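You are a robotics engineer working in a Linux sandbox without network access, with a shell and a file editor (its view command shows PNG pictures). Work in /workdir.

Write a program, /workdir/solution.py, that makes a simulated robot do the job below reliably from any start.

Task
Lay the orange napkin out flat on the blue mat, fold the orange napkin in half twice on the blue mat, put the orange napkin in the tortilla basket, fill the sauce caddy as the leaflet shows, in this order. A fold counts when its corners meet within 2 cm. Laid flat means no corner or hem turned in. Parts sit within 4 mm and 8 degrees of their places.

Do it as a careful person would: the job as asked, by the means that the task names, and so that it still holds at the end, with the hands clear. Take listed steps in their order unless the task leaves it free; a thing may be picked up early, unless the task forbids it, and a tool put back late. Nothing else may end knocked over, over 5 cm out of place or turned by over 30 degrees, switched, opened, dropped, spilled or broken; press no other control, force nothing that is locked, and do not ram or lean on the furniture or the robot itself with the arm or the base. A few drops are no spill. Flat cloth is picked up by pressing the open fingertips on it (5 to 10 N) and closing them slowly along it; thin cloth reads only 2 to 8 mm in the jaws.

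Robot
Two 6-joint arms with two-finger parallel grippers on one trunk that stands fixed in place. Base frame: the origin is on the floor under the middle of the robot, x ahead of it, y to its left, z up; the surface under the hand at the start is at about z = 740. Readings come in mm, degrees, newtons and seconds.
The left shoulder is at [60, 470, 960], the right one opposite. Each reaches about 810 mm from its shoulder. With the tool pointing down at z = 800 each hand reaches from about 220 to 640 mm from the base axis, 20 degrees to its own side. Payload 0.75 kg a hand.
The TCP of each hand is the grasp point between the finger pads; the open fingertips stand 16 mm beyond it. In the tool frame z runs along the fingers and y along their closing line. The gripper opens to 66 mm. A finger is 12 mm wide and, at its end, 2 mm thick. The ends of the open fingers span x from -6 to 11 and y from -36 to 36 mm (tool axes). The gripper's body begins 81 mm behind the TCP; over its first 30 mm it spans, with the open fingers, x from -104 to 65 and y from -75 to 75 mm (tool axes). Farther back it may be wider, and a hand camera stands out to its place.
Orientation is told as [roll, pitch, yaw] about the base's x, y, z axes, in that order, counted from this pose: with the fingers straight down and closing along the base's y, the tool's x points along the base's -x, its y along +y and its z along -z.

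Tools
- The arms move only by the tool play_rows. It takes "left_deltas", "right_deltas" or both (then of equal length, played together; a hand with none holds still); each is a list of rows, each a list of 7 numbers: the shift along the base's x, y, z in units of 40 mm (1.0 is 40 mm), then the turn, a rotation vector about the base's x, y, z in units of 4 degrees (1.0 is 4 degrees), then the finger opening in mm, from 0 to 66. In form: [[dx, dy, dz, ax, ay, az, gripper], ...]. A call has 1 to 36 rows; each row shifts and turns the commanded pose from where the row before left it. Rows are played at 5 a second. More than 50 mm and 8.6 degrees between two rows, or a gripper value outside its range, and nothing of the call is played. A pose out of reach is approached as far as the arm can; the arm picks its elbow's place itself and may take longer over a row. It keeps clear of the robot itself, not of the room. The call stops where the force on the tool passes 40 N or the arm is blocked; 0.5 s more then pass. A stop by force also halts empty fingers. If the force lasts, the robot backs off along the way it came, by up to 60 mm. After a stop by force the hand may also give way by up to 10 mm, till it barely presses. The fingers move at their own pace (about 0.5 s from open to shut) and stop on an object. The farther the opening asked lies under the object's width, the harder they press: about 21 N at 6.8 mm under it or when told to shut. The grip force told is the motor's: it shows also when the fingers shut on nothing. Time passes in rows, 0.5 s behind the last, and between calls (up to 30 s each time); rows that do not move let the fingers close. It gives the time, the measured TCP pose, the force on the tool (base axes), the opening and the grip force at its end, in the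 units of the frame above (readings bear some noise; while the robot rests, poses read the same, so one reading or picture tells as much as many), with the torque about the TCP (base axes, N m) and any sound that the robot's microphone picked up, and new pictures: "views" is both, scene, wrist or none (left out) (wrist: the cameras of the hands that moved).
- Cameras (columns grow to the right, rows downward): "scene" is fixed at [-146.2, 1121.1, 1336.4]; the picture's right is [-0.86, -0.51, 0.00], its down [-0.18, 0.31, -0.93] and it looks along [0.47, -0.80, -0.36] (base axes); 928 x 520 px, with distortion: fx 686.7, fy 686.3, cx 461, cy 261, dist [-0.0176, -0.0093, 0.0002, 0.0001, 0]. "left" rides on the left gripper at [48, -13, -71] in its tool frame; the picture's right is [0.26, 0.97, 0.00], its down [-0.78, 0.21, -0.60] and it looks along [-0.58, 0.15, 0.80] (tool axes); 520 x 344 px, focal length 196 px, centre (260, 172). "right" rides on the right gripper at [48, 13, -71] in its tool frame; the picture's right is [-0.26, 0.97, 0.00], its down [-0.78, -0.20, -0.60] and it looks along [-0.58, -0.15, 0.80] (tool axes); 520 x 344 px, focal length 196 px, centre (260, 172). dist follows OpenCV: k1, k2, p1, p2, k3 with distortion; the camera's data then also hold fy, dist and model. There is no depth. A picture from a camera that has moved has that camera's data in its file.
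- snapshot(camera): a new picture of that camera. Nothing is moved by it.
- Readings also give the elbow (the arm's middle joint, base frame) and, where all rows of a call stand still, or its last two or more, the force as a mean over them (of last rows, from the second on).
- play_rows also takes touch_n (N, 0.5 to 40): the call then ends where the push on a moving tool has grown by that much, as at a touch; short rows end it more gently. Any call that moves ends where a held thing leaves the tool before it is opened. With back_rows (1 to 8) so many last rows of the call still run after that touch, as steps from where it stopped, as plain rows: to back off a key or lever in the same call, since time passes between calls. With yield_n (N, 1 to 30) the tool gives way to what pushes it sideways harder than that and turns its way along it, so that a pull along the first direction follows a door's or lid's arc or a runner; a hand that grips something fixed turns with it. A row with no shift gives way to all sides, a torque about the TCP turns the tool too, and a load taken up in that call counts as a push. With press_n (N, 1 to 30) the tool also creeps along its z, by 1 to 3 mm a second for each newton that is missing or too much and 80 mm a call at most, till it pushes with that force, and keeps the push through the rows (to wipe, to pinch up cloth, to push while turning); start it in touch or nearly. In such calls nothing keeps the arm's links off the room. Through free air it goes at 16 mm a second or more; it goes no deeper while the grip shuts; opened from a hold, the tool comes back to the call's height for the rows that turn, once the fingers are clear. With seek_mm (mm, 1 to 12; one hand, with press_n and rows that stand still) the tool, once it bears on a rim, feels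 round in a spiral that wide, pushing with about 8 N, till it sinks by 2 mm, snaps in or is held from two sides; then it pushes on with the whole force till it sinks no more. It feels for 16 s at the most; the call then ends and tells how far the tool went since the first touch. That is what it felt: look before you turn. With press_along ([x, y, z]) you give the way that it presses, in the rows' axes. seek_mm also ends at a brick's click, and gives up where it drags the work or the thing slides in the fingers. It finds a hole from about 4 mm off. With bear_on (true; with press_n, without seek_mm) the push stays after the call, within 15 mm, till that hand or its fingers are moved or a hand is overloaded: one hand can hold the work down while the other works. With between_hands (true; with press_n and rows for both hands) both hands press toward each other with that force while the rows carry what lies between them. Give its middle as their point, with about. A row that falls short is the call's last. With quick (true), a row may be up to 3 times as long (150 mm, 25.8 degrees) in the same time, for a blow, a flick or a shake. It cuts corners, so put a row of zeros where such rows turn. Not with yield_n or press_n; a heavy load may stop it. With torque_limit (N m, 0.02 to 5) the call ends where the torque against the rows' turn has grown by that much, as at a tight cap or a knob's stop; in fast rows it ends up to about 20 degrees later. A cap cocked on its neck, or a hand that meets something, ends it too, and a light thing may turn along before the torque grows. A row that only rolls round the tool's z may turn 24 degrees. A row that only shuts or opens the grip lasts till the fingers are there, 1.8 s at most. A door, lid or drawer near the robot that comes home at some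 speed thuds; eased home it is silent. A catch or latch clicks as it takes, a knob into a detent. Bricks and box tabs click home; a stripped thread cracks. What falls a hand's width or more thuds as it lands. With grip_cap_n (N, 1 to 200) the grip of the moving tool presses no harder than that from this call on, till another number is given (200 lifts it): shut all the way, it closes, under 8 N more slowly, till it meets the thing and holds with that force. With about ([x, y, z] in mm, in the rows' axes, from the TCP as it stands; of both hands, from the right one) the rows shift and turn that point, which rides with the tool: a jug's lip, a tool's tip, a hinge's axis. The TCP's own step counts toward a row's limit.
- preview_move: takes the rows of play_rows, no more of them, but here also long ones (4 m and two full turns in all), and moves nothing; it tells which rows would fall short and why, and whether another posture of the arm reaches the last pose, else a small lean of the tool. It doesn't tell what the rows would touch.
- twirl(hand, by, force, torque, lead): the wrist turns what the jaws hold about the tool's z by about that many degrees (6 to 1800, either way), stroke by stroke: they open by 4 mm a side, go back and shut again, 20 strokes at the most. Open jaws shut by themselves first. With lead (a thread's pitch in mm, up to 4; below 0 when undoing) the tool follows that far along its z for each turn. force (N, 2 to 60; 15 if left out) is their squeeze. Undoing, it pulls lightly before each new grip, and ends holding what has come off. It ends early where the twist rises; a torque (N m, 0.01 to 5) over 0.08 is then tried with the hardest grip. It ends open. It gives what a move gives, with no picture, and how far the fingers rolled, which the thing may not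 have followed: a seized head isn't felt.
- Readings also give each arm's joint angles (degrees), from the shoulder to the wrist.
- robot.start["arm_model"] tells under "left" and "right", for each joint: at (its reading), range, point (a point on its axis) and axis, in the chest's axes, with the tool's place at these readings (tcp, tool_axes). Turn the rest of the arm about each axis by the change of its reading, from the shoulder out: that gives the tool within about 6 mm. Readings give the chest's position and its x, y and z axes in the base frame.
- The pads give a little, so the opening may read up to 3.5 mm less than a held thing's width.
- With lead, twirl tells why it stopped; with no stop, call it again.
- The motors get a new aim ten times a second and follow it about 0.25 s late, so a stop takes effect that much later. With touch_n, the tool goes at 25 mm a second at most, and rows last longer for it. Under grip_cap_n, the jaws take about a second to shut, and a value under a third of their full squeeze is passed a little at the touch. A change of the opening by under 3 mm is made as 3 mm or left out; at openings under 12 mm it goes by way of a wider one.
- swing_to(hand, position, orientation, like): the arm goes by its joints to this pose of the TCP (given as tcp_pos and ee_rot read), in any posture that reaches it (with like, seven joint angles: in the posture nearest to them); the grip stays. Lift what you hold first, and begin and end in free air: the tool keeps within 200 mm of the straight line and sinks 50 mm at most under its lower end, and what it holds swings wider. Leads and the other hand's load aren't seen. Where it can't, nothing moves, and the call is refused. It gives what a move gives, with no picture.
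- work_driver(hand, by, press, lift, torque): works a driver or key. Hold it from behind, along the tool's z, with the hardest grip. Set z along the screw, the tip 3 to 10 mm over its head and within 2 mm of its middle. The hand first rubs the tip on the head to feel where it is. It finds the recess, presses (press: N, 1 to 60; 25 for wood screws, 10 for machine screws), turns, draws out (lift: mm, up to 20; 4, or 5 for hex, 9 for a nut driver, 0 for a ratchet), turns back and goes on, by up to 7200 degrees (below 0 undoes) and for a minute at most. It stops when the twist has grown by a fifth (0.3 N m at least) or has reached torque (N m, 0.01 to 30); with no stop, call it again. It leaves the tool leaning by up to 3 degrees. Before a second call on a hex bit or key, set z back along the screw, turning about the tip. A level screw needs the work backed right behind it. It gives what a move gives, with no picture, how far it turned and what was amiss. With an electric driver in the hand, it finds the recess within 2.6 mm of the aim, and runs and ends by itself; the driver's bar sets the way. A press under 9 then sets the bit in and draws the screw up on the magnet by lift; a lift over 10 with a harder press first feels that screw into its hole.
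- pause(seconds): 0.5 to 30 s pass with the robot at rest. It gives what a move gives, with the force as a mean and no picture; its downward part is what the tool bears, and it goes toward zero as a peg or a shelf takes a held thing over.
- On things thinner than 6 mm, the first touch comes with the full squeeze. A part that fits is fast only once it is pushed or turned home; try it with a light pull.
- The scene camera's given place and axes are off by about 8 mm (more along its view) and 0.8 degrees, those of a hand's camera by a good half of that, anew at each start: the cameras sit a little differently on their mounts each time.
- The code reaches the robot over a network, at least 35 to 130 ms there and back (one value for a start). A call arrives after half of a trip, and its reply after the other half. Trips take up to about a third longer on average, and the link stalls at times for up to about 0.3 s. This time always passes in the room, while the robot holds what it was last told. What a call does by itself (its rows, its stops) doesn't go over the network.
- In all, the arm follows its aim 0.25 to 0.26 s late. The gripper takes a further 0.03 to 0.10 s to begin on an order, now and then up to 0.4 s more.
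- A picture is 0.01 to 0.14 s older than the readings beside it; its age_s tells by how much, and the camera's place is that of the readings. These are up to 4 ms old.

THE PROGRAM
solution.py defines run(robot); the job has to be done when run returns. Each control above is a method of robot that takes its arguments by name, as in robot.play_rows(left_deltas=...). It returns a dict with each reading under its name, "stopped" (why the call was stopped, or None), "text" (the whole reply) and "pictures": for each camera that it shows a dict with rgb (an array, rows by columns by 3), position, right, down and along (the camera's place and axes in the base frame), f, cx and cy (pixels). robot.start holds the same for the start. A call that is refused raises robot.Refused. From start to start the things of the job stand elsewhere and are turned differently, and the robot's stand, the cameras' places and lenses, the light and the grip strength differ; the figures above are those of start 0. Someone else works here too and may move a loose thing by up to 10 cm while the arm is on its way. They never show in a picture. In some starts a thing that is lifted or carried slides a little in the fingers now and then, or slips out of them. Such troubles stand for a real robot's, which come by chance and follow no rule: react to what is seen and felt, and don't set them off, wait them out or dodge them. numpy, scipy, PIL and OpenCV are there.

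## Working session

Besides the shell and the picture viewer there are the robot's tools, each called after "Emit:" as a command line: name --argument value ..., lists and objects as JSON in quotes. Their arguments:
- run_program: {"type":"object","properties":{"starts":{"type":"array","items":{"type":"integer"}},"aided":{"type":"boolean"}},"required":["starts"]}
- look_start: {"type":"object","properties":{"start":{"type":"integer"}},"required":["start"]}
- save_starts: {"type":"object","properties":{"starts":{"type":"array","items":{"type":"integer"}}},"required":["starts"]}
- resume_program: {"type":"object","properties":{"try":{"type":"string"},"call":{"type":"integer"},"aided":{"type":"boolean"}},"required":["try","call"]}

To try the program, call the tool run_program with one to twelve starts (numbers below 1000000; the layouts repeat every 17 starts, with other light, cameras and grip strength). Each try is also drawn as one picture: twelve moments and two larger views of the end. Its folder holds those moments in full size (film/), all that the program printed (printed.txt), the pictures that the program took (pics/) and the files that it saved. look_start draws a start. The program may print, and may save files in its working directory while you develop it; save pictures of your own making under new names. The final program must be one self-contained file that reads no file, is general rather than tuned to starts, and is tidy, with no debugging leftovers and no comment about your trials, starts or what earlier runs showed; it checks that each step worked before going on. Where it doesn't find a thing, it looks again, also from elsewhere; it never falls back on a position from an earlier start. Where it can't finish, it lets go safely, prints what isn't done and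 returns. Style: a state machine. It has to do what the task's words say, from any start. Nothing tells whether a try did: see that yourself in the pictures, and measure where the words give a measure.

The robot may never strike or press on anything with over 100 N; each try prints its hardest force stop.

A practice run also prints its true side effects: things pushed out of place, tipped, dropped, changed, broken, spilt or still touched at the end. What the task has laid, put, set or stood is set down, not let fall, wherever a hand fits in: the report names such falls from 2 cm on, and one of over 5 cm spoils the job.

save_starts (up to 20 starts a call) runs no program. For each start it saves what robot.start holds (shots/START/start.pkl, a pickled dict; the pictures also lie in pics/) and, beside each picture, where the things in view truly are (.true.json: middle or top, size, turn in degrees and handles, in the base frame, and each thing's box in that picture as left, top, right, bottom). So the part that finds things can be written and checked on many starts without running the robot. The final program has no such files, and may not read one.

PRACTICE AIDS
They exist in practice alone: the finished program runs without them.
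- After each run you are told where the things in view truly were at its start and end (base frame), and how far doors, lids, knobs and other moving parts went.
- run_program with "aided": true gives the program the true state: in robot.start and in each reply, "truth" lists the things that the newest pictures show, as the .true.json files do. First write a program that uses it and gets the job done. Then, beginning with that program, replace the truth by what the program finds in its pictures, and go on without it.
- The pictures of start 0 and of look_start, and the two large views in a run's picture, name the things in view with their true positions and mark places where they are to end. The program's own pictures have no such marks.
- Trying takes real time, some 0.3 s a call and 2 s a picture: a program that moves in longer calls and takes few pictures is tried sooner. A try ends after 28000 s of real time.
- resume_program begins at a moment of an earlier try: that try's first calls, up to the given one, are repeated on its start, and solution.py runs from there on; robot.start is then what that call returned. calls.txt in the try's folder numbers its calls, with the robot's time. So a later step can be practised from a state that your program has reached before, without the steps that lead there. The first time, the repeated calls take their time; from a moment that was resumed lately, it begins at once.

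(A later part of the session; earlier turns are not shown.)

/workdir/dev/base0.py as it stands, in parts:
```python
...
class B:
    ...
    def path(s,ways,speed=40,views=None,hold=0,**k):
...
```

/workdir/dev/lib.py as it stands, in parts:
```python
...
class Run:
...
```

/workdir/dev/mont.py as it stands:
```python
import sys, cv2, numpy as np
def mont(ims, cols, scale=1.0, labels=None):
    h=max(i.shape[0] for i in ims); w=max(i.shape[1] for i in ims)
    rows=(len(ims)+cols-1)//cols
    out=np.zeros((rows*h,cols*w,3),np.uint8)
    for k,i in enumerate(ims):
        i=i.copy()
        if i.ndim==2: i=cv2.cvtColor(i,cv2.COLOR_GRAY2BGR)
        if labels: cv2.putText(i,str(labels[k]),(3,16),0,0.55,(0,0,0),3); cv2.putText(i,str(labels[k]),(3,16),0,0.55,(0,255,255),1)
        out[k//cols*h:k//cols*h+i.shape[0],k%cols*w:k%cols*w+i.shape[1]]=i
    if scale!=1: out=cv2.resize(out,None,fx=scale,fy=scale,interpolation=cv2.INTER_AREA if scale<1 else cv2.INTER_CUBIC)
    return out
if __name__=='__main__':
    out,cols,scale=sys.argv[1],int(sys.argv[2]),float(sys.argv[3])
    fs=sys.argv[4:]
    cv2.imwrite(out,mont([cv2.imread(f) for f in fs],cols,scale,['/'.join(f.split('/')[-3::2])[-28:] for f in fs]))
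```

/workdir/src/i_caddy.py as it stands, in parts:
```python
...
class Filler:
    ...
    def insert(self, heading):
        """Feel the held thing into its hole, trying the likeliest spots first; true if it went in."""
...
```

Emit:
run_program --starts '[69,70,71,72,73,74,75,76,77,78,79,80]' --aided true

```text
start 69: the program ran to its end; ended at 619 s after 348 calls; force stops 0; side effects: none; picture: runs/043_start69/film.png
truly, at the start (base frame, mm): orange napkin middle [632.0, 350.0, 757.0], its own corners [[578.0, 420.0, 750.0], [616.0, 300.0, 742.0], [625.0, 305.0, 773.0], [661.0, 452.0, 741.0]], 29% lying open; blue mat top [435.0, -25.0, 742.0], turned -90.0 degrees; tortilla basket top [371.0, 336.0, 745.0], turned -105.0 degrees; sauce caddy middle [524.0, -326.0, 770.0], turned 4.0 degrees; red sauce bottle middle [431.0, -456.0, 801.0], turned -97.0 degrees; green sauce bottle middle [525.0, -538.0, 801.0], turned -116.0 degrees; yellow sauce bottle middle [304.0, -421.0, 801.0], turned -2.0 degrees; salt shaker middle [319.0, -536.0, 774.0], turned -150.0 degrees; pepper shaker middle [358.0, -344.0, 774.0], turned -111.0 degrees; chili shaker middle [305.0, -280.0, 774.0], turned 34.0 degrees; tortilla basket middle [371.0, 336.0, 757.0], turned -105.0 degrees; sauce caddy leaflet middle [766.0, -216.0, 873.0], turned -89.0 degrees
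truly, at the end (base frame, mm): orange napkin middle [388.0, -28.0, 746.0], its own corners [[244.0, -157.0, 752.0], [519.0, -148.0, 743.0], [549.0, 80.0, 748.0], [309.0, 103.0, 749.0]], 72% lying open; blue mat top [435.0, -25.0, 742.0], turned -90.0 degrees; tortilla basket top [371.0, 336.0, 745.0], turned -105.0 degrees; sauce caddy middle [524.0, -326.0, 770.0], turned 4.0 degrees; red sauce bottle middle [431.0, -456.0, 801.0], turned -97.0 degrees; green sauce bottle middle [525.0, -538.0, 801.0], turned -116.0 degrees; yellow sauce bottle middle [304.0, -421.0, 801.0], turned -2.0 degrees; salt shaker middle [319.0, -536.0, 774.0], turned -150.0 degrees; pepper shaker middle [358.0, -344.0, 774.0], turned -111.0 degrees; chili shaker middle [305.0, -280.0, 774.0], turned 34.0 degrees; tortilla basket middle [371.0, 336.0, 757.0], turned -105.0 degrees
Stopped: time. Not done: lay the napkin out flat; fold the napkin in half twice; put the napkin in the basket; fill the sauce caddy.

start 70: the program ran to its end; ended at 610 s after 352 calls; force stops 1, the hardest at 40 N; side effects: none; picture: runs/043_start70/film.png
truly, at the start (base frame, mm): orange napkin middle [658.0, 301.0, 759.0], its own corners [[594.0, 377.0, 741.0], [626.0, 243.0, 742.0], [650.0, 278.0, 783.0], [682.0, 394.0, 741.0]], 28% lying open; blue mat top [435.0, -25.0, 742.0], turned -90.0 degrees; tortilla basket top [391.0, 338.0, 745.0], turned -95.0 degrees; sauce caddy middle [577.0, -348.0, 770.0], turned 163.0 degrees; red sauce bottle middle [299.0, -459.0, 801.0], turned -44.0 degrees; green sauce bottle middle [379.0, -415.0, 801.0], turned 96.0 degrees; yellow sauce bottle middle [410.0, -481.0, 801.0], turned 113.0 degrees; salt shaker middle [354.0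, -280.0, 774.0], turned 141.0 degrees; pepper shaker middle [391.0, -574.0, 774.0], turned -77.0 degrees; chili shaker middle [345.0, -347.0, 774.0], turned -110.0 degrees; tortilla basket middle [391.0, 338.0, 757.0], turned -95.0 degrees
truly, at the end (base frame, mm): orange napkin middle [424.0, -20.0, 744.0], its own corners [[573.0, -158.0, 751.0], [288.0, -167.0, 743.0], [273.0, 125.0, 743.0], [561.0, 122.0, 752.0]], 97% lying open; blue mat top [435.0, -25.0, 742.0], turned -90.0 degrees; tortilla basket top [391.0, 338.0, 745.0], turned -95.0 degrees; sauce caddy middle [577.0, -348.0, 770.0], turned 163.0 degrees; red sauce bottle middle [299.0, -459.0, 801.0], turned -44.0 degrees; green sauce bottle middle [379.0, -415.0, 801.0], turned 96.0 degrees; yellow sauce bottle middle [410.0, -481.0, 801.0], turned 113.0 degrees; salt shaker middle [354.0, -280.0, 774.0], turned 141.0 degrees; pepper shaker middle [391.0, -574.0, 774.0], turned -77.0 degrees; chili shaker middle [345.0, -347.0, 774.0], turned -110.0 degrees; tortilla basket middle [391.0, 338.0, 757.0], turned -95.0 degrees
fold_once 7 242.3 P[278,281,283,285,391,406] D406 o0.96
fold_twice 7 291.0 P[8,13,279,285,289,295] D295 o0.5
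Stopped: time. Not done: lay the napkin out flat; fold the napkin in half twice; put the napkin in the basket; fill the sauce caddy.

start 71: the program ran to its end; ended at 613 s after 345 calls; force stops 0; side effects: none; picture: runs/043_start71/film.png
truly, at the start (base frame, mm): orange napkin middle [608.0, 341.0, 755.0], its own corners [[545.0, 407.0, 753.0], [573.0, 300.0, 742.0], [632.0, 326.0, 776.0], [664.0, 443.0, 741.0]], 30% lying open; blue mat top [435.0, -25.0, 742.0], turned -90.0 degrees; tortilla basket top [381.0, 372.0, 745.0], turned -80.0 degrees; sauce caddy middle [553.0, -352.0, 770.0], turned 159.0 degrees; red sauce bottle middle [340.0, -475.0, 801.0], turned 148.0 degrees; green sauce bottle middle [444.0, -530.0, 801.0], turned -116.0 degrees; yellow sauce bottle middle [399.0, -369.0, 801.0], turned -98.0 degrees; salt shaker middle [322.0, -407.0, 774.0], turned -176.0 degrees; pepper shaker middle [357.0, -552.0, 774.0], turned -170.0 degrees; chili shaker middle [324.0, -325.0, 774.0], turned -133.0 degrees; tortilla basket middle [381.0, 372.0, 757.0], turned -80.0 degrees
truly, at the end (base frame, mm): orange napkin middle [420.0, -33.0, 753.0], its own corners [[410.0, -2.0, 756.0], [299.0, 99.0, 754.0], [352.0, -53.0, 743.0], [563.0, -174.0, 748.0]], 40% lying open; blue mat top [435.0, -25.0, 742.0], turned -90.0 degrees; tortilla basket top [381.0, 372.0, 745.0], turned -80.0 degrees; sauce caddy middle [553.0, -352.0, 770.0], turned 159.0 degrees; red sauce bottle middle [340.0, -475.0, 801.0], turned 148.0 degrees; green sauce bottle middle [444.0, -530.0, 801.0], turned -116.0 degrees; yellow sauce bottle middle [399.0, -369.0, 801.0], turned -98.0 degrees; salt shaker middle [322.0, -407.0, 774.0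], turned -176.0 degrees; pepper shaker middle [357.0, -552.0, 774.0], turned -170.0 degrees; chili shaker middle [324.0, -325.0, 774.0], turned -133.0 degrees; tortilla basket middle [381.0, 372.0, 757.0], turned -80.0 degrees
fold_once 11 375.1 P[290,291,296,296,414,416] D416 o0.98
fold_twice 11 425.2 P[5,6,287,288,292,293] D293 o0.5
Stopped: time. Not done: lay the napkin out flat; fold the napkin in half twice; put the napkin in the basket; fill the sauce caddy.

start 72: the program ran to its end; ended at 621 s after 367 calls; force stops 0; side effects: none; picture: runs/043_start72/film.png
truly, at the start (base frame, mm): orange napkin middle [628.0, 335.0, 756.0], its own corners [[582.0, 427.0, 751.0], [574.0, 306.0, 741.0], [659.0, 315.0, 768.0], [690.0, 407.0, 741.0]], 29% lying open; blue mat top [435.0, -25.0, 742.0], turned -90.0 degrees; tortilla basket top [395.0, 329.0, 745.0], turned -85.0 degrees; sauce caddy middle [588.0, -372.0, 770.0], turned 93.0 degrees; red sauce bottle middle [245.0, -315.0, 801.0], turned -98.0 degrees; green sauce bottle middle [287.0, -498.0, 801.0], turned 110.0 degrees; yellow sauce bottle middle [373.0, -406.0, 801.0], turned -167.0 degrees; salt shaker middle [387.0, -318.0, 774.0], turned 5.0 degrees; pepper shaker middle [408.0, -506.0, 774.0], turned 126.0 degrees; chili shaker middle [289.0, -431.0, 774.0], turned 150.0 degrees; tortilla basket middle [395.0, 329.0, 757.0], turned -85.0 degrees
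truly, at the end (base frame, mm): orange napkin middle [388.0, -55.0, 747.0], its own corners [[337.0, -126.0, 759.0], [335.0, -125.0, 753.0], [319.0, -128.0, 769.0], [325.0, -110.0, 750.0]], 27% lying open; blue mat top [435.0, -25.0, 742.0], turned -90.0 degrees; tortilla basket top [395.0, 329.0, 745.0], turned -85.0 degrees; sauce caddy middle [588.0, -372.0, 770.0], turned 93.0 degrees; red sauce bottle middle [245.0, -315.0, 801.0], turned -98.0 degrees; green sauce bottle middle [287.0, -498.0, 801.0], turned 110.0 degrees; yellow sauce bottle middle [373.0, -406.0, 801.0], turned -167.0 degrees; salt shaker middle [387.0, -318.0, 774.0], turned 5.0 degrees; pepper shaker middle [408.0, -506.0, 774.0], turned 126.0 degrees; chili shaker middle [289.0, -431.0, 774.0], turned 150.0 degrees; tortilla basket middle [395.0, 329.0, 757.0], turned -85.0 degrees
fold_once 6 212.4 P[280,283,287,296,400,410] D410 o0.96
fold_twice 6 258.9 P[13,16,291,295,296,300] D300 o0.49
fold_once 15 546.2 P[278,280,290,293,399,408] D408 o0.97
fold_twice 15 585.0 P[7,17,281,287,292,298] D298 o0.5
Stopped: time. Not done: fold the napkin in half twice; put the napkin in the basket; fill the sauce caddy.

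start 73: the program ran to its end; ended at 613 s after 321 calls; force stops 0; side effects: none; picture: runs/043_start73/film.png
truly, at the start (base frame, mm): orange napkin middle [660.0, 346.0, 754.0], its own corners [[591.0, 413.0, 753.0], [617.0, 298.0, 742.0], [687.0, 347.0, 767.0], [697.0, 459.0, 741.0]], 31% lying open; blue mat top [435.0, -25.0, 742.0], turned -90.0 degrees; tortilla basket top [377.0, 340.0, 745.0], turned -77.0 degrees; sauce caddy middle [558.0, -382.0, 770.0], turned -143.0 degrees; red sauce bottle middle [395.0, -304.0, 801.0], turned -168.0 degrees; green sauce bottle middle [258.0, -438.0, 801.0], turned -55.0 degrees; yellow sauce bottle middle [274.0, -525.0, 801.0], turned -81.0 degrees; salt shaker middle [265.0, -368.0, 774.0], turned -20.0 degrees; pepper shaker middle [398.0, -387.0, 774.0], turned 160.0 degrees; chili shaker middle [303.0, -277.0, 774.0], turned -26.0 degrees; tortilla basket middle [377.0, 340.0, 757.0], turned -77.0 degrees
truly, at the end (base frame, mm): orange napkin middle [524.0, -55.0, 754.0], its own corners [[581.0, 113.0, 768.0], [466.0, -112.0, 757.0], [555.0, -139.0, 754.0], [404.0, -75.0, 743.0]], 35% lying open; blue mat top [435.0, -25.0, 742.0], turned -90.0 degrees; tortilla basket top [377.0, 340.0, 745.0], turned -77.0 degrees; sauce caddy middle [558.0, -382.0, 770.0], turned -143.0 degrees; red sauce bottle middle [395.0, -304.0, 801.0], turned -168.0 degrees; green sauce bottle middle [258.0, -438.0, 801.0], turned -55.0 degrees; yellow sauce bottle middle [274.0, -525.0, 801.0], turned -81.0 degrees; salt shaker middle [265.0, -368.0, 774.0], turned -20.0 degrees; pepper shaker middle [398.0, -387.0, 774.0], turned 160.0 degrees; chili shaker middle [303.0, -277.0, 774.0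], turned -26.0 degrees; tortilla basket middle [377.0, 340.0, 757.0], turned -77.0 degrees
Stopped: time. Not done: lay the napkin out flat; fold the napkin in half twice; put the napkin in the basket; fill the sauce caddy.

start 74: the program ran to its end; ended at 611 s after 325 calls; force stops 0; side effects: none; picture: runs/043_start74/film.png
truly, at the start (base frame, mm): orange napkin middle [645.0, 225.0, 755.0], its own corners [[578.0, 315.0, 753.0], [599.0, 180.0, 742.0], [637.0, 208.0, 782.0], [689.0, 306.0, 741.0]], 29% lying open; blue mat top [485.0, -75.0, 742.0], turned -90.0 degrees; tortilla basket top [398.0, 312.0, 745.0], turned -95.0 degrees; sauce caddy middle [629.0, -454.0, 770.0], turned 124.0 degrees; red sauce bottle middle [420.0, -589.0, 801.0], turned -160.0 degrees; green sauce bottle middle [484.0, -305.0, 801.0], turned -82.0 degrees; yellow sauce bottle middle [411.0, -353.0, 801.0], turned 119.0 degrees; salt shaker middle [334.0, -353.0, 774.0], turned 61.0 degrees; pepper shaker middle [440.0, -418.0, 774.0], turned -76.0 degrees; chili shaker middle [363.0, -436.0, 774.0], turned -93.0 degrees; tortilla basket middle [398.0, 312.0, 757.0], turned -95.0 degrees
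truly, at the end (base frame, mm): orange napkin middle [476.0, -36.0, 745.0], its own corners [[328.0, -178.0, 743.0], [343.0, 113.0, 743.0], [618.0, 106.0, 754.0], [605.0, -179.0, 756.0]], 93% lying open; blue mat top [485.0, -75.0, 742.0], turned -90.0 degrees; tortilla basket top [398.0, 312.0, 745.0], turned -95.0 degrees; sauce caddy middle [629.0, -454.0, 770.0], turned 124.0 degrees; red sauce bottle middle [420.0, -589.0, 801.0], turned -160.0 degrees; green sauce bottle middle [484.0, -305.0, 801.0], turned -82.0 degrees; yellow sauce bottle middle [411.0, -353.0, 801.0], turned 119.0 degrees; salt shaker middle [334.0, -353.0, 774.0], turned 61.0 degrees; pepper shaker middle [440.0, -418.0, 774.0], turned -76.0 degrees; chili shaker middle [363.0, -436.0, 774.0], turned -93.0 degrees; tortilla basket middle [398.0, 312.0, 757.0], turned -95.0 degrees
fold_once 7 256.2 P[288,289,292,294,409,414] D414 o0.97
fold_once 15 512.7 P[282,290,291,294,407,411] D411 o0.97
Stopped: time. Not done: lay the napkin out flat; fold the napkin in half twice; put the napkin in the basket; fill the sauce caddy.

start 75: the program ran to its end; ended at 609 s after 345 calls; force stops 1, the hardest at 40 N; side effects: none; picture: runs/043_start75/film.png
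truly, at the start (base frame, mm): orange napkin middle [664.0, 321.0, 757.0], its own corners [[572.0, 371.0, 752.0], [631.0, 256.0, 742.0], [662.0, 281.0, 772.0], [686.0, 397.0, 741.0]], 29% lying open; blue mat top [485.0, -75.0, 742.0], turned -90.0 degrees; tortilla basket top [396.0, 308.0, 745.0], turned -89.0 degrees; sauce caddy middle [626.0, -377.0, 771.0], turned 51.0 degrees; red sauce bottle middle [320.0, -448.0, 801.0], turned -134.0 degrees; green sauce bottle middle [533.0, -607.0, 801.0], turned 72.0 degrees; yellow sauce bottle middle [419.0, -385.0, 801.0], turned -6.0 degrees; salt shaker middle [372.0, -513.0, 774.0], turned -80.0 degrees; pepper shaker middle [424.0, -324.0, 774.0], turned -47.0 degrees; chili shaker middle [330.0, -320.0, 774.0], turned -116.0 degrees; tortilla basket middle [396.0, 308.0, 757.0], turned -89.0 degrees
truly, at the end (base frame, mm): orange napkin middle [527.0, -47.0, 747.0], its own corners [[580.0, 87.0, 763.0], [375.0, 67.0, 743.0], [438.0, -222.0, 744.0], [569.0, -152.0, 751.0]], 72% lying open; blue mat top [485.0, -75.0, 742.0], turned -90.0 degrees; tortilla basket top [396.0, 308.0, 745.0], turned -89.0 degrees; sauce caddy middle [626.0, -377.0, 771.0], turned 51.0 degrees; red sauce bottle middle [320.0, -448.0, 801.0], turned -134.0 degrees; green sauce bottle middle [533.0, -607.0, 801.0], turned 72.0 degrees; yellow sauce bottle middle [419.0, -385.0, 801.0], turned -6.0 degrees; salt shaker middle [372.0, -513.0, 774.0], turned -80.0 degrees; pepper shaker middle [424.0, -324.0, 774.0], turned -47.0 degrees; chili shaker middle [330.0, -320.0, 774.0], turned -116.0 degrees; tortilla basket middle [396.0, 308.0, 757.0], turned -89.0 degrees
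fold_once 9 322.5 P[274,280,288,289,389,410] D410 o0.94
Stopped: time. Not done: lay the napkin out flat; fold the napkin in half twice; put the napkin in the basket; fill the sauce caddy.

start 76: the program ran to its end; ended at 645 s after 359 calls; force stops 0; side effects: none; picture: runs/043_start76/film.png
truly, at the start (base frame, mm): orange napkin middle [626.0, 364.0, 756.0], its own corners [[557.0, 454.0, 742.0], [585.0, 319.0, 742.0], [622.0, 336.0, 773.0], [665.0, 454.0, 741.0]], 30% lying open; blue mat top [435.0, -25.0, 742.0], turned -90.0 degrees; tortilla basket top [368.0, 312.0, 745.0], turned -91.0 degrees; sauce caddy middle [560.0, -482.0, 770.0], turned -28.0 degrees; red sauce bottle middle [383.0, -451.0, 801.0], turned -119.0 degrees; green sauce bottle middle [457.0, -310.0, 801.0], turned 29.0 degrees; yellow sauce bottle middle [313.0, -526.0, 801.0], turned 104.0 degrees; salt shaker middle [339.0, -305.0, 774.0], turned -1.0 degrees; pepper shaker middle [377.0, -372.0, 774.0], turned -42.0 degrees; chili shaker middle [278.0, -416.0, 774.0], turned 71.0 degrees; tortilla basket middle [368.0, 312.0, 757.0], turned -91.0 degrees
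truly, at the end (base frame, mm): orange napkin middle [447.0, -16.0, 745.0], its own corners [[565.0, 131.0, 756.0], [569.0, -138.0, 756.0], [308.0, -167.0, 743.0], [307.0, 125.0, 747.0]], 85% lying open; blue mat top [435.0, -25.0, 742.0], turned -90.0 degrees; tortilla basket top [368.0, 312.0, 745.0], turned -91.0 degrees; sauce caddy middle [560.0, -482.0, 770.0], turned -28.0 degrees; red sauce bottle middle [383.0, -451.0, 801.0], turned -119.0 degrees; green sauce bottle middle [457.0, -310.0, 801.0], turned 29.0 degrees; yellow sauce bottle middle [313.0, -526.0, 801.0], turned 104.0 degrees; salt shaker middle [339.0, -305.0, 774.0], turned -1.0 degrees; pepper shaker middle [377.0, -372.0, 774.0], turned -42.0 degrees; chili shaker middle [278.0, -416.0, 774.0], turned 71.0 degrees; tortilla basket middle [368.0, 312.0, 757.0], turned -91.0 degrees
fold_once 10 354.0 P[290,292,294,295,414,414] D414 o0.98
fold_twice 10 399.5 P[8,10,285,289,291,295] D295 o0.51
Stopped: time. Not done: lay the napkin out flat; fold the napkin in half twice; put the napkin in the basket; fill the sauce caddy.

start 77: the program ran to its end; ended at 634 s after 384 calls; force stops 0; side effects: none; picture: runs/043_start77/film.png
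truly, at the start (base frame, mm): orange napkin middle [587.0, 296.0, 753.0], its own corners [[525.0, 366.0, 755.0], [542.0, 254.0, 742.0], [633.0, 287.0, 770.0], [664.0, 394.0, 741.0]], 32% lying open; blue mat top [435.0, -25.0, 742.0], turned -90.0 degrees; tortilla basket top [365.0, 345.0, 745.0], turned -99.0 degrees; sauce caddy middle [468.0, -459.0, 770.0], turned -111.0 degrees; red sauce bottle middle [327.0, -444.0, 801.0], turned -94.0 degrees; green sauce bottle middle [504.0, -286.0, 801.0], turned -124.0 degrees; yellow sauce bottle middle [268.0, -276.0, 801.0], turned -46.0 degrees; salt shaker middle [249.0, -380.0, 774.0], turned -177.0 degrees; pepper shaker middle [261.0, -466.0, 774.0], turned 154.0 degrees; chili shaker middle [319.0, -373.0, 774.0], turned -65.0 degrees; tortilla basket middle [365.0, 345.0, 757.0], turned -99.0 degrees
truly, at the end (base frame, mm): orange napkin middle [390.0, -51.0, 746.0], its own corners [[317.0, -99.0, 744.0], [322.0, -118.0, 752.0], [313.0, -123.0, 749.0], [319.0, -118.0, 749.0]], 26% lying open; blue mat top [435.0, -25.0, 742.0], turned -90.0 degrees; tortilla basket top [365.0, 345.0, 745.0], turned -99.0 degrees; sauce caddy middle [468.0, -459.0, 770.0], turned -111.0 degrees; red sauce bottle middle [327.0, -444.0, 801.0], turned -94.0 degrees; green sauce bottle middle [504.0, -286.0, 801.0], turned -124.0 degrees; yellow sauce bottle middle [268.0, -276.0, 801.0], turned -46.0 degrees; salt shaker middle [249.0, -380.0, 774.0], turned -177.0 degrees; pepper shaker middle [261.0, -466.0, 774.0], turned 154.0 degrees; chili shaker middle [319.0, -373.0, 774.0], turned -65.0 degrees; tortilla basket middle [365.0, 345.0, 757.0], turned -99.0 degrees
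fold_once 5 222.0 P[291,292,293,296,413,416] D416 o0.98
fold_twice 5 266.9 P[7,8,290,293,293,296] D296 o0.52
fold_once 12 520.9 P[286,292,293,293,409,415] D415 o1.0
fold_twice 12 595.6 P[8,10,289,291,297,299] D299 o0.52
Stopped: time. Not done: put the napkin in the basket; fill the sauce caddy.

start 78: the program ran to its end; ended at 417 s after 300 calls; force stops 0; side effects: none; picture: runs/043_start78/film.png
truly, at the start (base frame, mm): orange napkin middle [626.0, 282.0, 756.0], its own corners [[609.0, 392.0, 742.0], [561.0, 264.0, 742.0], [653.0, 257.0, 768.0], [707.0, 330.0, 741.0]], 31% lying open; blue mat top [435.0, -25.0, 742.0], turned -90.0 degrees; tortilla basket top [374.0, 339.0, 745.0], turned -101.0 degrees; sauce caddy middle [555.0, -408.0, 770.0], turned 6.0 degrees; red sauce bottle middle [336.0, -434.0, 801.0], turned -9.0 degrees; green sauce bottle middle [418.0, -577.0, 801.0], turned -168.0 degrees; yellow sauce bottle middle [394.0, -421.0, 801.0], turned 99.0 degrees; salt shaker middle [277.0, -450.0, 774.0], turned 87.0 degrees; pepper shaker middle [315.0, -328.0, 774.0], turned -46.0 degrees; chili shaker middle [484.0, -298.0, 774.0], turned 98.0 degrees; tortilla basket middle [374.0, 339.0, 757.0], turned -101.0 degrees
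truly, at the end (base frame, mm): orange napkin middle [626.0, 282.0, 756.0], its own corners [[609.0, 392.0, 742.0], [561.0, 264.0, 742.0], [653.0, 257.0, 768.0], [707.0, 330.0, 741.0]], 31% lying open; blue mat top [435.0, -25.0, 742.0], turned -90.0 degrees; tortilla basket top [374.0, 339.0, 745.0], turned -101.0 degrees; sauce caddy middle [555.0, -408.0, 770.0], turned 6.0 degrees; red sauce bottle middle [358.0, -431.0, 758.0], turned 18.0 degrees; green sauce bottle middle [418.0, -577.0, 801.0], turned -168.0 degrees; yellow sauce bottle middle [394.0, -421.0, 801.0], turned 99.0 degrees; salt shaker middle [277.0, -450.0, 774.0], turned 87.0 degrees; pepper shaker middle [315.0, -328.0, 774.0], turned -46.0 degrees; chili shaker middle [484.0, -298.0, 774.0], turned 98.0 degrees; tortilla basket middle [374.0, 339.0, 757.0], turned -101.0 degrees
Stopped: the red bottle lies where the hand cannot take it. Not done: lay the napkin out flat; fold the napkin in half twice; put the napkin in the basket; fill the sauce caddy.

start 79: the program ran to its end; ended at 625 s after 359 calls; force stops 0; side effects: none; picture: runs/043_start79/film.png
truly, at the start (base frame, mm): orange napkin middle [651.0, 311.0, 755.0], its own corners [[594.0, 389.0, 755.0], [611.0, 269.0, 741.0], [699.0, 312.0, 763.0], [711.0, 398.0, 741.0]], 27% lying open; blue mat top [435.0, -25.0, 742.0], turned -90.0 degrees; tortilla basket top [374.0, 365.0, 745.0], turned -81.0 degrees; sauce caddy middle [595.0, -357.0, 770.0], turned -95.0 degrees; red sauce bottle middle [401.0, -395.0, 801.0], turned -176.0 degrees; green sauce bottle middle [366.0, -308.0, 801.0], turned -139.0 degrees; yellow sauce bottle middle [256.0, -374.0, 801.0], turned -155.0 degrees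; salt shaker middle [277.0, -299.0, 774.0], turned 17.0 degrees; pepper shaker middle [335.0, -379.0, 774.0], turned -110.0 degrees; chili shaker middle [433.0, -541.0, 774.0], turned -46.0 degrees; tortilla basket middle [374.0, 365.0, 757.0], turned -81.0 degrees
truly, at the end (base frame, mm): orange napkin middle [492.0, -26.0, 750.0], its own corners [[430.0, -13.0, 745.0], [581.0, -120.0, 766.0], [391.0, -50.0, 757.0], [562.0, 65.0, 771.0]], 33% lying open; blue mat top [435.0, -25.0, 742.0], turned -90.0 degrees; tortilla basket top [374.0, 365.0, 745.0], turned -81.0 degrees; sauce caddy middle [595.0, -357.0, 770.0], turned -95.0 degrees; red sauce bottle middle [628.0, -295.0, 807.0], turned -171.0 degrees; green sauce bottle middle [622.0, -358.0, 807.0], turned -157.0 degrees; yellow sauce bottle middle [615.0, -424.0, 807.0], turned -80.0 degrees; salt shaker middle [567.0, -288.0, 780.0], turned 46.0 degrees; pepper shaker middle [562.0, -354.0, 780.0], turned -29.0 degrees; chili shaker middle [555.0, -420.0, 780.0], turned -5.0 degrees; tortilla basket middle [374.0, 365.0, 757.0], turned -81.0 degrees
caddy 473.6 [] True
Stopped: time. Not done: lay the napkin out flat; fold the napkin in half twice; put the napkin in the basket; fill the sauce caddy.

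start 80: the program ran to its end; ended at 617 s after 399 calls; force stops 0; side effects: none; picture: runs/043_start80/film.png
truly, at the start (base frame, mm): orange napkin middle [648.0, 243.0, 757.0], its own corners [[565.0, 309.0, 742.0], [608.0, 185.0, 742.0], [637.0, 211.0, 775.0], [667.0, 330.0, 741.0]], 29% lying open; blue mat top [435.0, -75.0, 742.0], turned -90.0 degrees; tortilla basket top [369.0, 320.0, 745.0], turned -89.0 degrees; sauce caddy middle [554.0, -383.0, 770.0], turned -92.0 degrees; red sauce bottle middle [349.0, -354.0, 801.0], turned -96.0 degrees; green sauce bottle middle [413.0, -381.0, 801.0], turned -107.0 degrees; yellow sauce bottle middle [279.0, -361.0, 801.0], turned 68.0 degrees; salt shaker middle [412.0, -527.0, 774.0], turned 87.0 degrees; pepper shaker middle [313.0, -468.0, 774.0], turned -8.0 degrees; chili shaker middle [286.0, -298.0, 774.0], turned -164.0 degrees; tortilla basket middle [369.0, 320.0, 757.0], turned -89.0 degrees
truly, at the end (base frame, mm): orange napkin middle [416.0, -38.0, 744.0], its own corners [[276.0, -183.0, 746.0], [541.0, -186.0, 746.0], [557.0, 96.0, 753.0], [280.0, 115.0, 743.0]], 93% lying open; blue mat top [435.0, -75.0, 742.0], turned -90.0 degrees; tortilla basket top [369.0, 320.0, 745.0], turned -89.0 degrees; sauce caddy middle [553.0, -383.0, 770.0], turned -92.0 degrees; red sauce bottle middle [582.0, -318.0, 807.0], turned 133.0 degrees; green sauce bottle middle [582.0, -385.0, 807.0], turned -161.0 degrees; yellow sauce bottle middle [578.0, -451.0, 807.0], turned -5.0 degrees; salt shaker middle [521.0, -316.0, 780.0], turned 114.0 degrees; pepper shaker middle [520.0, -383.0, 780.0], turned 89.0 degrees; chili shaker middle [515.0, -449.0, 780.0], turned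 -37.0 degrees; tortilla basket middle [369.0, 320.0, 757.0], turned -89.0 degrees
caddy 476.0 [] True
fold_once 3 552.9 P[278,280,296,298,405,408] D408 o0.97
Stopped: time. Not done: fold the napkin in half twice; put the napkin in the basket; fill the sauce caddy.
```

```bash
cd /workdir && cat dev/ev.py && python3 dev/ev.py 043 70 71 72 74 75 76 77 fold | cut -c1-210
```

```text
"compact event list of runs: ev.py PREFIX starts [fold|spread]"
import sys,re
mode=[a for a in sys.argv[2:] if not a.isdigit()]
for s in filter(str.isdigit,sys.argv[2:]):
    out=[]
    for l in open(f'/workdir/runs/{sys.argv[1]}_start{s}/dev.txt'):
        if not l.startswith('=='): continue
        w=l.split(); k=dict(x.split('=',1) for x in w[2:] if '=' in x); n=w[1]
        if n=='state': st=k['to']; call=k['n']; t=k['t']
        if n=='state' and st in('fold_once','fold_twice','put_away'): out.append(f"\n  {st}#{call}" if mode!=['spread'] else st[-4:])
        if mode==['fold'] and st=='spread' or mode==['spread'] and st!='spread': continue
        P=re.search(r'P\[(.*?)\]',l); P=P.group(1).split(',') if P else ['?']*6
        if n in('look','inbasket'):
            out.append(f"[{int(call)+3}:{float(k['area']):.0f}"+({'check_halved':f' h{P[0]},{P[1]}','check_folded':f' q{P[5]}','check_basket':f' b{P[5]}'}.get(st,''))+(' bl%.0f'%max(eval(k['blunt'])) if st=='spread' and float(k['area'])>88 else '')+']')
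        if n=='pinch': out.append(k['s']+k['k']+('+' if eval(k['w'].replace('np.float64',''))[2]>0.4 else '-'))
        if n=='two': out.append('hem%.0f/%.0f'%(float(k['hem']),float(k['psi'])))
        if n=='taut': out.append('T%.0f'%float(k['span']))
        if n in('slip','lost','untaken','blocked','one'): out.append(n.upper())
        if n=='mid2': out.append('bare%s,w%s'%(k.get('bare'),k['w']))
        if n=='strips': out.append('strips'+str([round(x) for x in eval(k['mm'])]).replace(' ',''))
        if n=='quarter': out.append('Q'+k['strips']+k['miss'])
        if n=='landed': out.append('L'+k['s']+'%.0f,%.0f'%tuple(eval(k['miss'])))
        if n=='nudged': out.append('N'+''.join(k.values()).replace('.0',''))
    print('---',s,' '.join(out).replace('lE+ rE+','EE').replace('lN+ rN+','NN'))
--- 70 
  fold_once#132 Ll-0,1 Lr-2,2 NN [148:51 h4,18] strips[1,0,10,0] N[10,9][8,7] strips[12,4,4,2] N[-4,3][7,1] strips[9,7,4,2] 
  fold_twice#170 Ll-0,1 Lr-6,2 Lr4,-4 Lr-1,3 NN bare100.0,w1.5 [197:44 h12,14]
--- 71 
  fold_once#197 Ll3,-1 Lr-3,3 Ll-1,4 Lr2,-5 Ll-0,1 Lr-1,3 NN [225:51 h4,6] strips[0,-2,1,4] N[15,-2][9,-3] strips[8,8,2,2] 
  fold_twice#238 Ll-3,2 Lr-5,4 Ll-1,2 Lr2,-3 Lr-2,-1 NN bare100.0,w1.4 [270:44 h5,19]
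--- 72 
  fold_once#122 Ll0,-2 Lr-3,3 Lr2,-1 NN [144:53 h16,24] strips[13,10,2,3] N[-6,0][-2,-2] strips[7,6,1,2] 
  fold_twice#157 Ll-4,4 Lr-4,4 Ll0,-1 Lr-2,-2 NN bare100.0,w1.9 [181:47 h22,22] 
  fold_once#314 Ll2,1 Lr-0,2 NN [330:51 h8,14] strips[0,0,3,1] N[7,3][11,1] strips[8,6,3,0] 
  fold_twice#342 Ll-0,1 Lr-6,3 Lr-1,-2 NN bare100.0,w4.2 [366:27 q20]
--- 74 
  fold_once#137 Ll5,-3 Lr4,3 Ll-2,4 Lr-4,-2 Ll-2,1 Lr2,-1 NN [165:50 h15,15] strips[4,14,32,0] 
  fold_once#272 Ll2,-1 Lr-0,1 Ll1,3 NN [292:50 h12,14] strips[-1,6,30,0]
--- 75 
  fold_once#167 Ll-1,-23 Lr-2,1 Ll5,-2 Lr2,-1 Ll3,1 lN- rN- Ll2,2 Lr-6,4 Lr4,1 Lr-1,-2 lN- rN+ Ll1,1 lN-
--- 76 
  fold_once#199 Ll1,1 Lr-2,1 Lr-1,2 NN [219:51 h3,5] strips[2,3,2,2] N[11,1][15,-1] strips[10,10,2,2] 
  fold_twice#232 Ll1,4 Lr-6,4 Ll-3,-1 Lr2,-2 Ll-2,-0 NN bare0.0,w2.2 [268:48 h8,17] strips[2,4,12,8]
--- 77 
  fold_once#120 Ll2,1 Lr-0,0 NN [138:51 h4,5] strips[1,0,1,3] N[13,-1][10,-3] strips[10,9,0,3] 
  fold_twice#151 Ll-2,2 Lr-0,7 Ll1,3 Lr-2,-5 Lr-3,-2 NN bare50.0,w1.5 [183:47 h14,17] strips[0,6,12,13] 
  fold_once#300 Ll2,1 Lr0,1 Ll1,4 Ll-2,-4 NN [328:52 h4,5] strips[1,1,0,4] N[12,-2][14,-4] strips[10,12,0,4] N[-3,-2][-4,-4] strips[4,8,3,3] N[4,1][-1,-1] strips[6,8,3,3] 
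  fold_twice#358 Ll-0,6 Lr-3,4 Ll0,0 Lr-1,-3 NN bare100.0,w2.1 [383:26 q24]
```

```bash
cd /workdir && python3 dev/ev.py 043 69 70 71 72 73 74 75 76 77 spread | cut -c1-1100; python3 - <<'E'
import sys; sys.path.insert(0,'dev')
from lib import *
import collections
R=[]
for s in range(69,81):
    r=Run(f'043_start{s}')
    for m,k in r.marks:
        if k['name']=='pinch' and k['k']=='E': R.append(k['par']+[k['n'],k['_ok'],k['w'][2]])
R=np.array(R,float); print(len(R),R[:,6].mean())
for i,n in enumerate('depth roll sink halt tilt attempt'.split()):
    v=R[:,i] if n!='tilt' else np.round(R[:,i]/12)*12
    print(n,{float(np.round(u,1)):'%d/%d'%(R[v==u,6].sum(),(v==u).sum()) for u in np.unique(v)})
E
```

```text
--- 69 [33:0] ONE lN+ [48:36] hem108/27 lE+ rE- rE- rE- UNTAKEN [72:35] hem62/26 NN T131 [87:41] hem192/-69 EE T229 [105:76] hem298/88 EE SLIP [121:42] hem0/-35 NN T238 [137:68] hem298/-13 EE T268 [152:96 bl10] hem298/2 EE T269 [169:97 bl10] hem296/-0 EE T269 [186:98 bl11] hem290/2 EE T268 [203:96 bl11] hem300/90 EE T269 [222:96 bl10] hem282/-3 EE T271 [239:97 bl12] hem294/1 EE T268 [254:97 bl10] hem292/2 EE T271 [271:97 bl10] ONE rN+ [284:35] hem0/-34 NN T258 [300:45] hem176/55 EE T239 [316:71] hem288/-90 lE- rE+ lE- lE- UNTAKEN
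--- 70 [33:0] ONE lN+ [48:24] hem0/44 NN T220 [65:35] hem124/42 EE T174 [83:52] hem194/-70 EE T272 [100:93 bl9] hem280/-0 EE T270 [117:96 bl12] hem298/0 EE T268 [132:98 bl7] once wice [201:44] hem208/-3 EE T267 [219:54] hem272/1 NN T252 [232:39] ONE lN+ [245:38] hem138/1 lE+ rE- rE- rE- UNTAKEN [265:37] hem100/6 EE T175 [283:78] hem292/-92 EE T265 [300:94 bl10] hem282/3 EE T269 [317:99 bl11] hem294/4 lE- rE+ lE+ T271 [339:98 bl10] hem294/-0 EE T270
--- 71 [33:0] ONE lN- lN+ [50:34] hem124/68 NN T257 [64:35] hem162/-66 NN T229 [80:32] hem0/-41 NN T261 [96:29] ONE lN+ [107:34] hem74/36 NN T260 [123:46] hem214/62 EE T238 [140:71] hem284/-85 EE T256 [155:90 bl9] hem300/0 EE T270 [172:96 bl7] hem290/-1 lE- rE- EE T270 [197:99 bl6] once wice [274:44] hem224/-2 EE T267 [292:52] hem278/1 NN T230 [307:53] ONE rN+ [318:34] hem60/-30 NN T261 [332:77] hem300/20 EE SLIP
--- 72 [33:0] ONE lN+ [48:38] hem106/40 NN T240 [62:60] hem188/75 EE T270 [79:97 bl10] hem300/4 lE- rE- lE- rE- lE- rE- UNTAKEN [105:97 bl10] hem296/1 EE T268 [122:95 bl5] once wice [185:47] hem216/-0 EE T273 [202:55] hem296/1 NN T263 [215:41] ONE lN+ [226:37] hem202/62 EE T269 [243:69] hem214/-12 NN T204 [258:62] hem176/-89 EE T268 [275:79] hem290/11 EE T271 [292:98 bl12] hem296/2 lE+ rE- rE+ T270 [314:97 bl7] once wice
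--- 73 [33:0] ONE lN+ [48:29] hem0/44 NN T262 [64:53] hem262/62 EE SLIP [81:40] hem108/-67 EE T134 [100:67] hem298/94 EE T268 [117:97 bl7] hem298/-5 lE+ rE- rE- rE+ T271 [144:98 bl9] hem288/-3 lE- rE+ lE- lE- UNTAKEN [170:97 bl9] hem272/-2 EE T271 [187:97 bl7] hem300/-3 EE SLIP [203:48] hem148/2 EE T138 [218:70] hem288/-92 EE T269 [233:78] hem272/86 EE T262 [248:89 bl22] hem302/3 EE T271 [265:94 bl16] hem316/103 EE T271 SLIP [282:96 bl19] ONE lN+ [293:33] hem40/30 NN T256 [307:29] hem18/27 NN T259
--- 74 [33:6] ONE lN+ [48:25] hem0/25 NN T180 [64:29] hem98/36 NN T192 [80:44] hem106/48 NN T261 [96:59] hem288/-60 lE+ rE- rE- rE- UNTAKEN [120:59] hem292/-62 EE T268 [137:96 bl4] once [172:50] hem234/0 NN T248 [185:47] ONE lN+ [198:21] hem56/37 NN T258 [212:28] hem48/3 NN T231 [226:32] hem136/15 EE T268 [242:60] hem260/33 EE T269 [257:91 bl9] hem292/-1 EE T270 [272:98 bl5] once [299:50] hem288/-0 NN T252 [312:50] hem298/6 EE T270
--- 75 [33:0] ONE lN+ [48:18] hem0/69 NN T208 [62:30] hem86/-50 NN T144 [78:58] hem260/96 EE T261 [95:82] hem298/-85 EE SLIP [110:42] hem104/43 NN T262 [126:40] hem240/54 lE- rE+ lE+ T268 [150:89 bl9] hem284/6 EE T267 [167:96 bl5] once [220:91 bl6] hem292/6 EE T254 [237:92 bl12] hem292/1 EE T269 [254:98 bl8] hem296/-6 EE T270 [269:96 bl10] hem296/3 EE T270 [286:97 bl5] hem302/3 EE T270 [301:94 bl11] hem298/5 EE T263 [318:93 bl6] ONE lN+ [331:29] hem48/59 NN T221
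--- 76 [33:0] ONE lN+ [46:27] hem22/37 NN T221 [62:67] hem284/-6 lE- rE+ lE- lE- UNTAKEN [84:68] hem288/-5 EE T271 [101:72] hem268/-78 lE- rE+ lE- lE- UNTAKEN [126:73] hem198/98 EE T243 [143:92 bl9] hem286/-7 lE+ rE- rE- rE- UNTAKEN [165:91 bl10] hem290/-9 EE T269 [182:95 bl11] hem280/-90 EE T266 [199:98 bl6] once wice [276:48] hem248/-1 NN T243 [289:38] hem80/45 lN+ rN- rN+ T182 [310:45] ONE rN+ [321:27] hem168/-53 EE T249 [339:58] hem254/24 lE+ rE- rE+ T248
--- 77 [33:0] ONE lN- lN+ [52:32] hem0/59 NN T262 [68:42] hem234/-54 lE- rE+ lE- lE+ T267 [98:94 bl5] hem300/-4 lE+ rE- rE+ T269 [120:98 bl4] once wice [191:47] hem208/-2 NN T243 [206:45] hem102/0 NN T258 [222:84] hem296/8 lE+ rE- rE- rE- UNTAKEN [245:84] hem264/8 EE T269 [262:99 bl10] hem296/0 lE+ rE- rE- rE- UNTAKEN [283:97 bl10] hem266/-1 EE T269 [300:99 bl7] once wice
199 0.7638190954773869
depth {9.0: '42/61', 13.0: '54/68', 17.0: '56/70'}
roll {2.5: '0/1', 5.0: '1/1', 7.5: '1/1'}
sink {0.0: '75/103', 4.0: '77/96'}
halt {0.0: '72/97', 1.0: '80/102'}
tilt {-12.0: '1/1', 0.0: '45/63', 12.0: '20/28', 24.0: '72/93', 36.0: '13/13', 48.0: '1/1'}
attempt {0.0: '143/164', 1.0: '7/21', 2.0: '2/14'}
```

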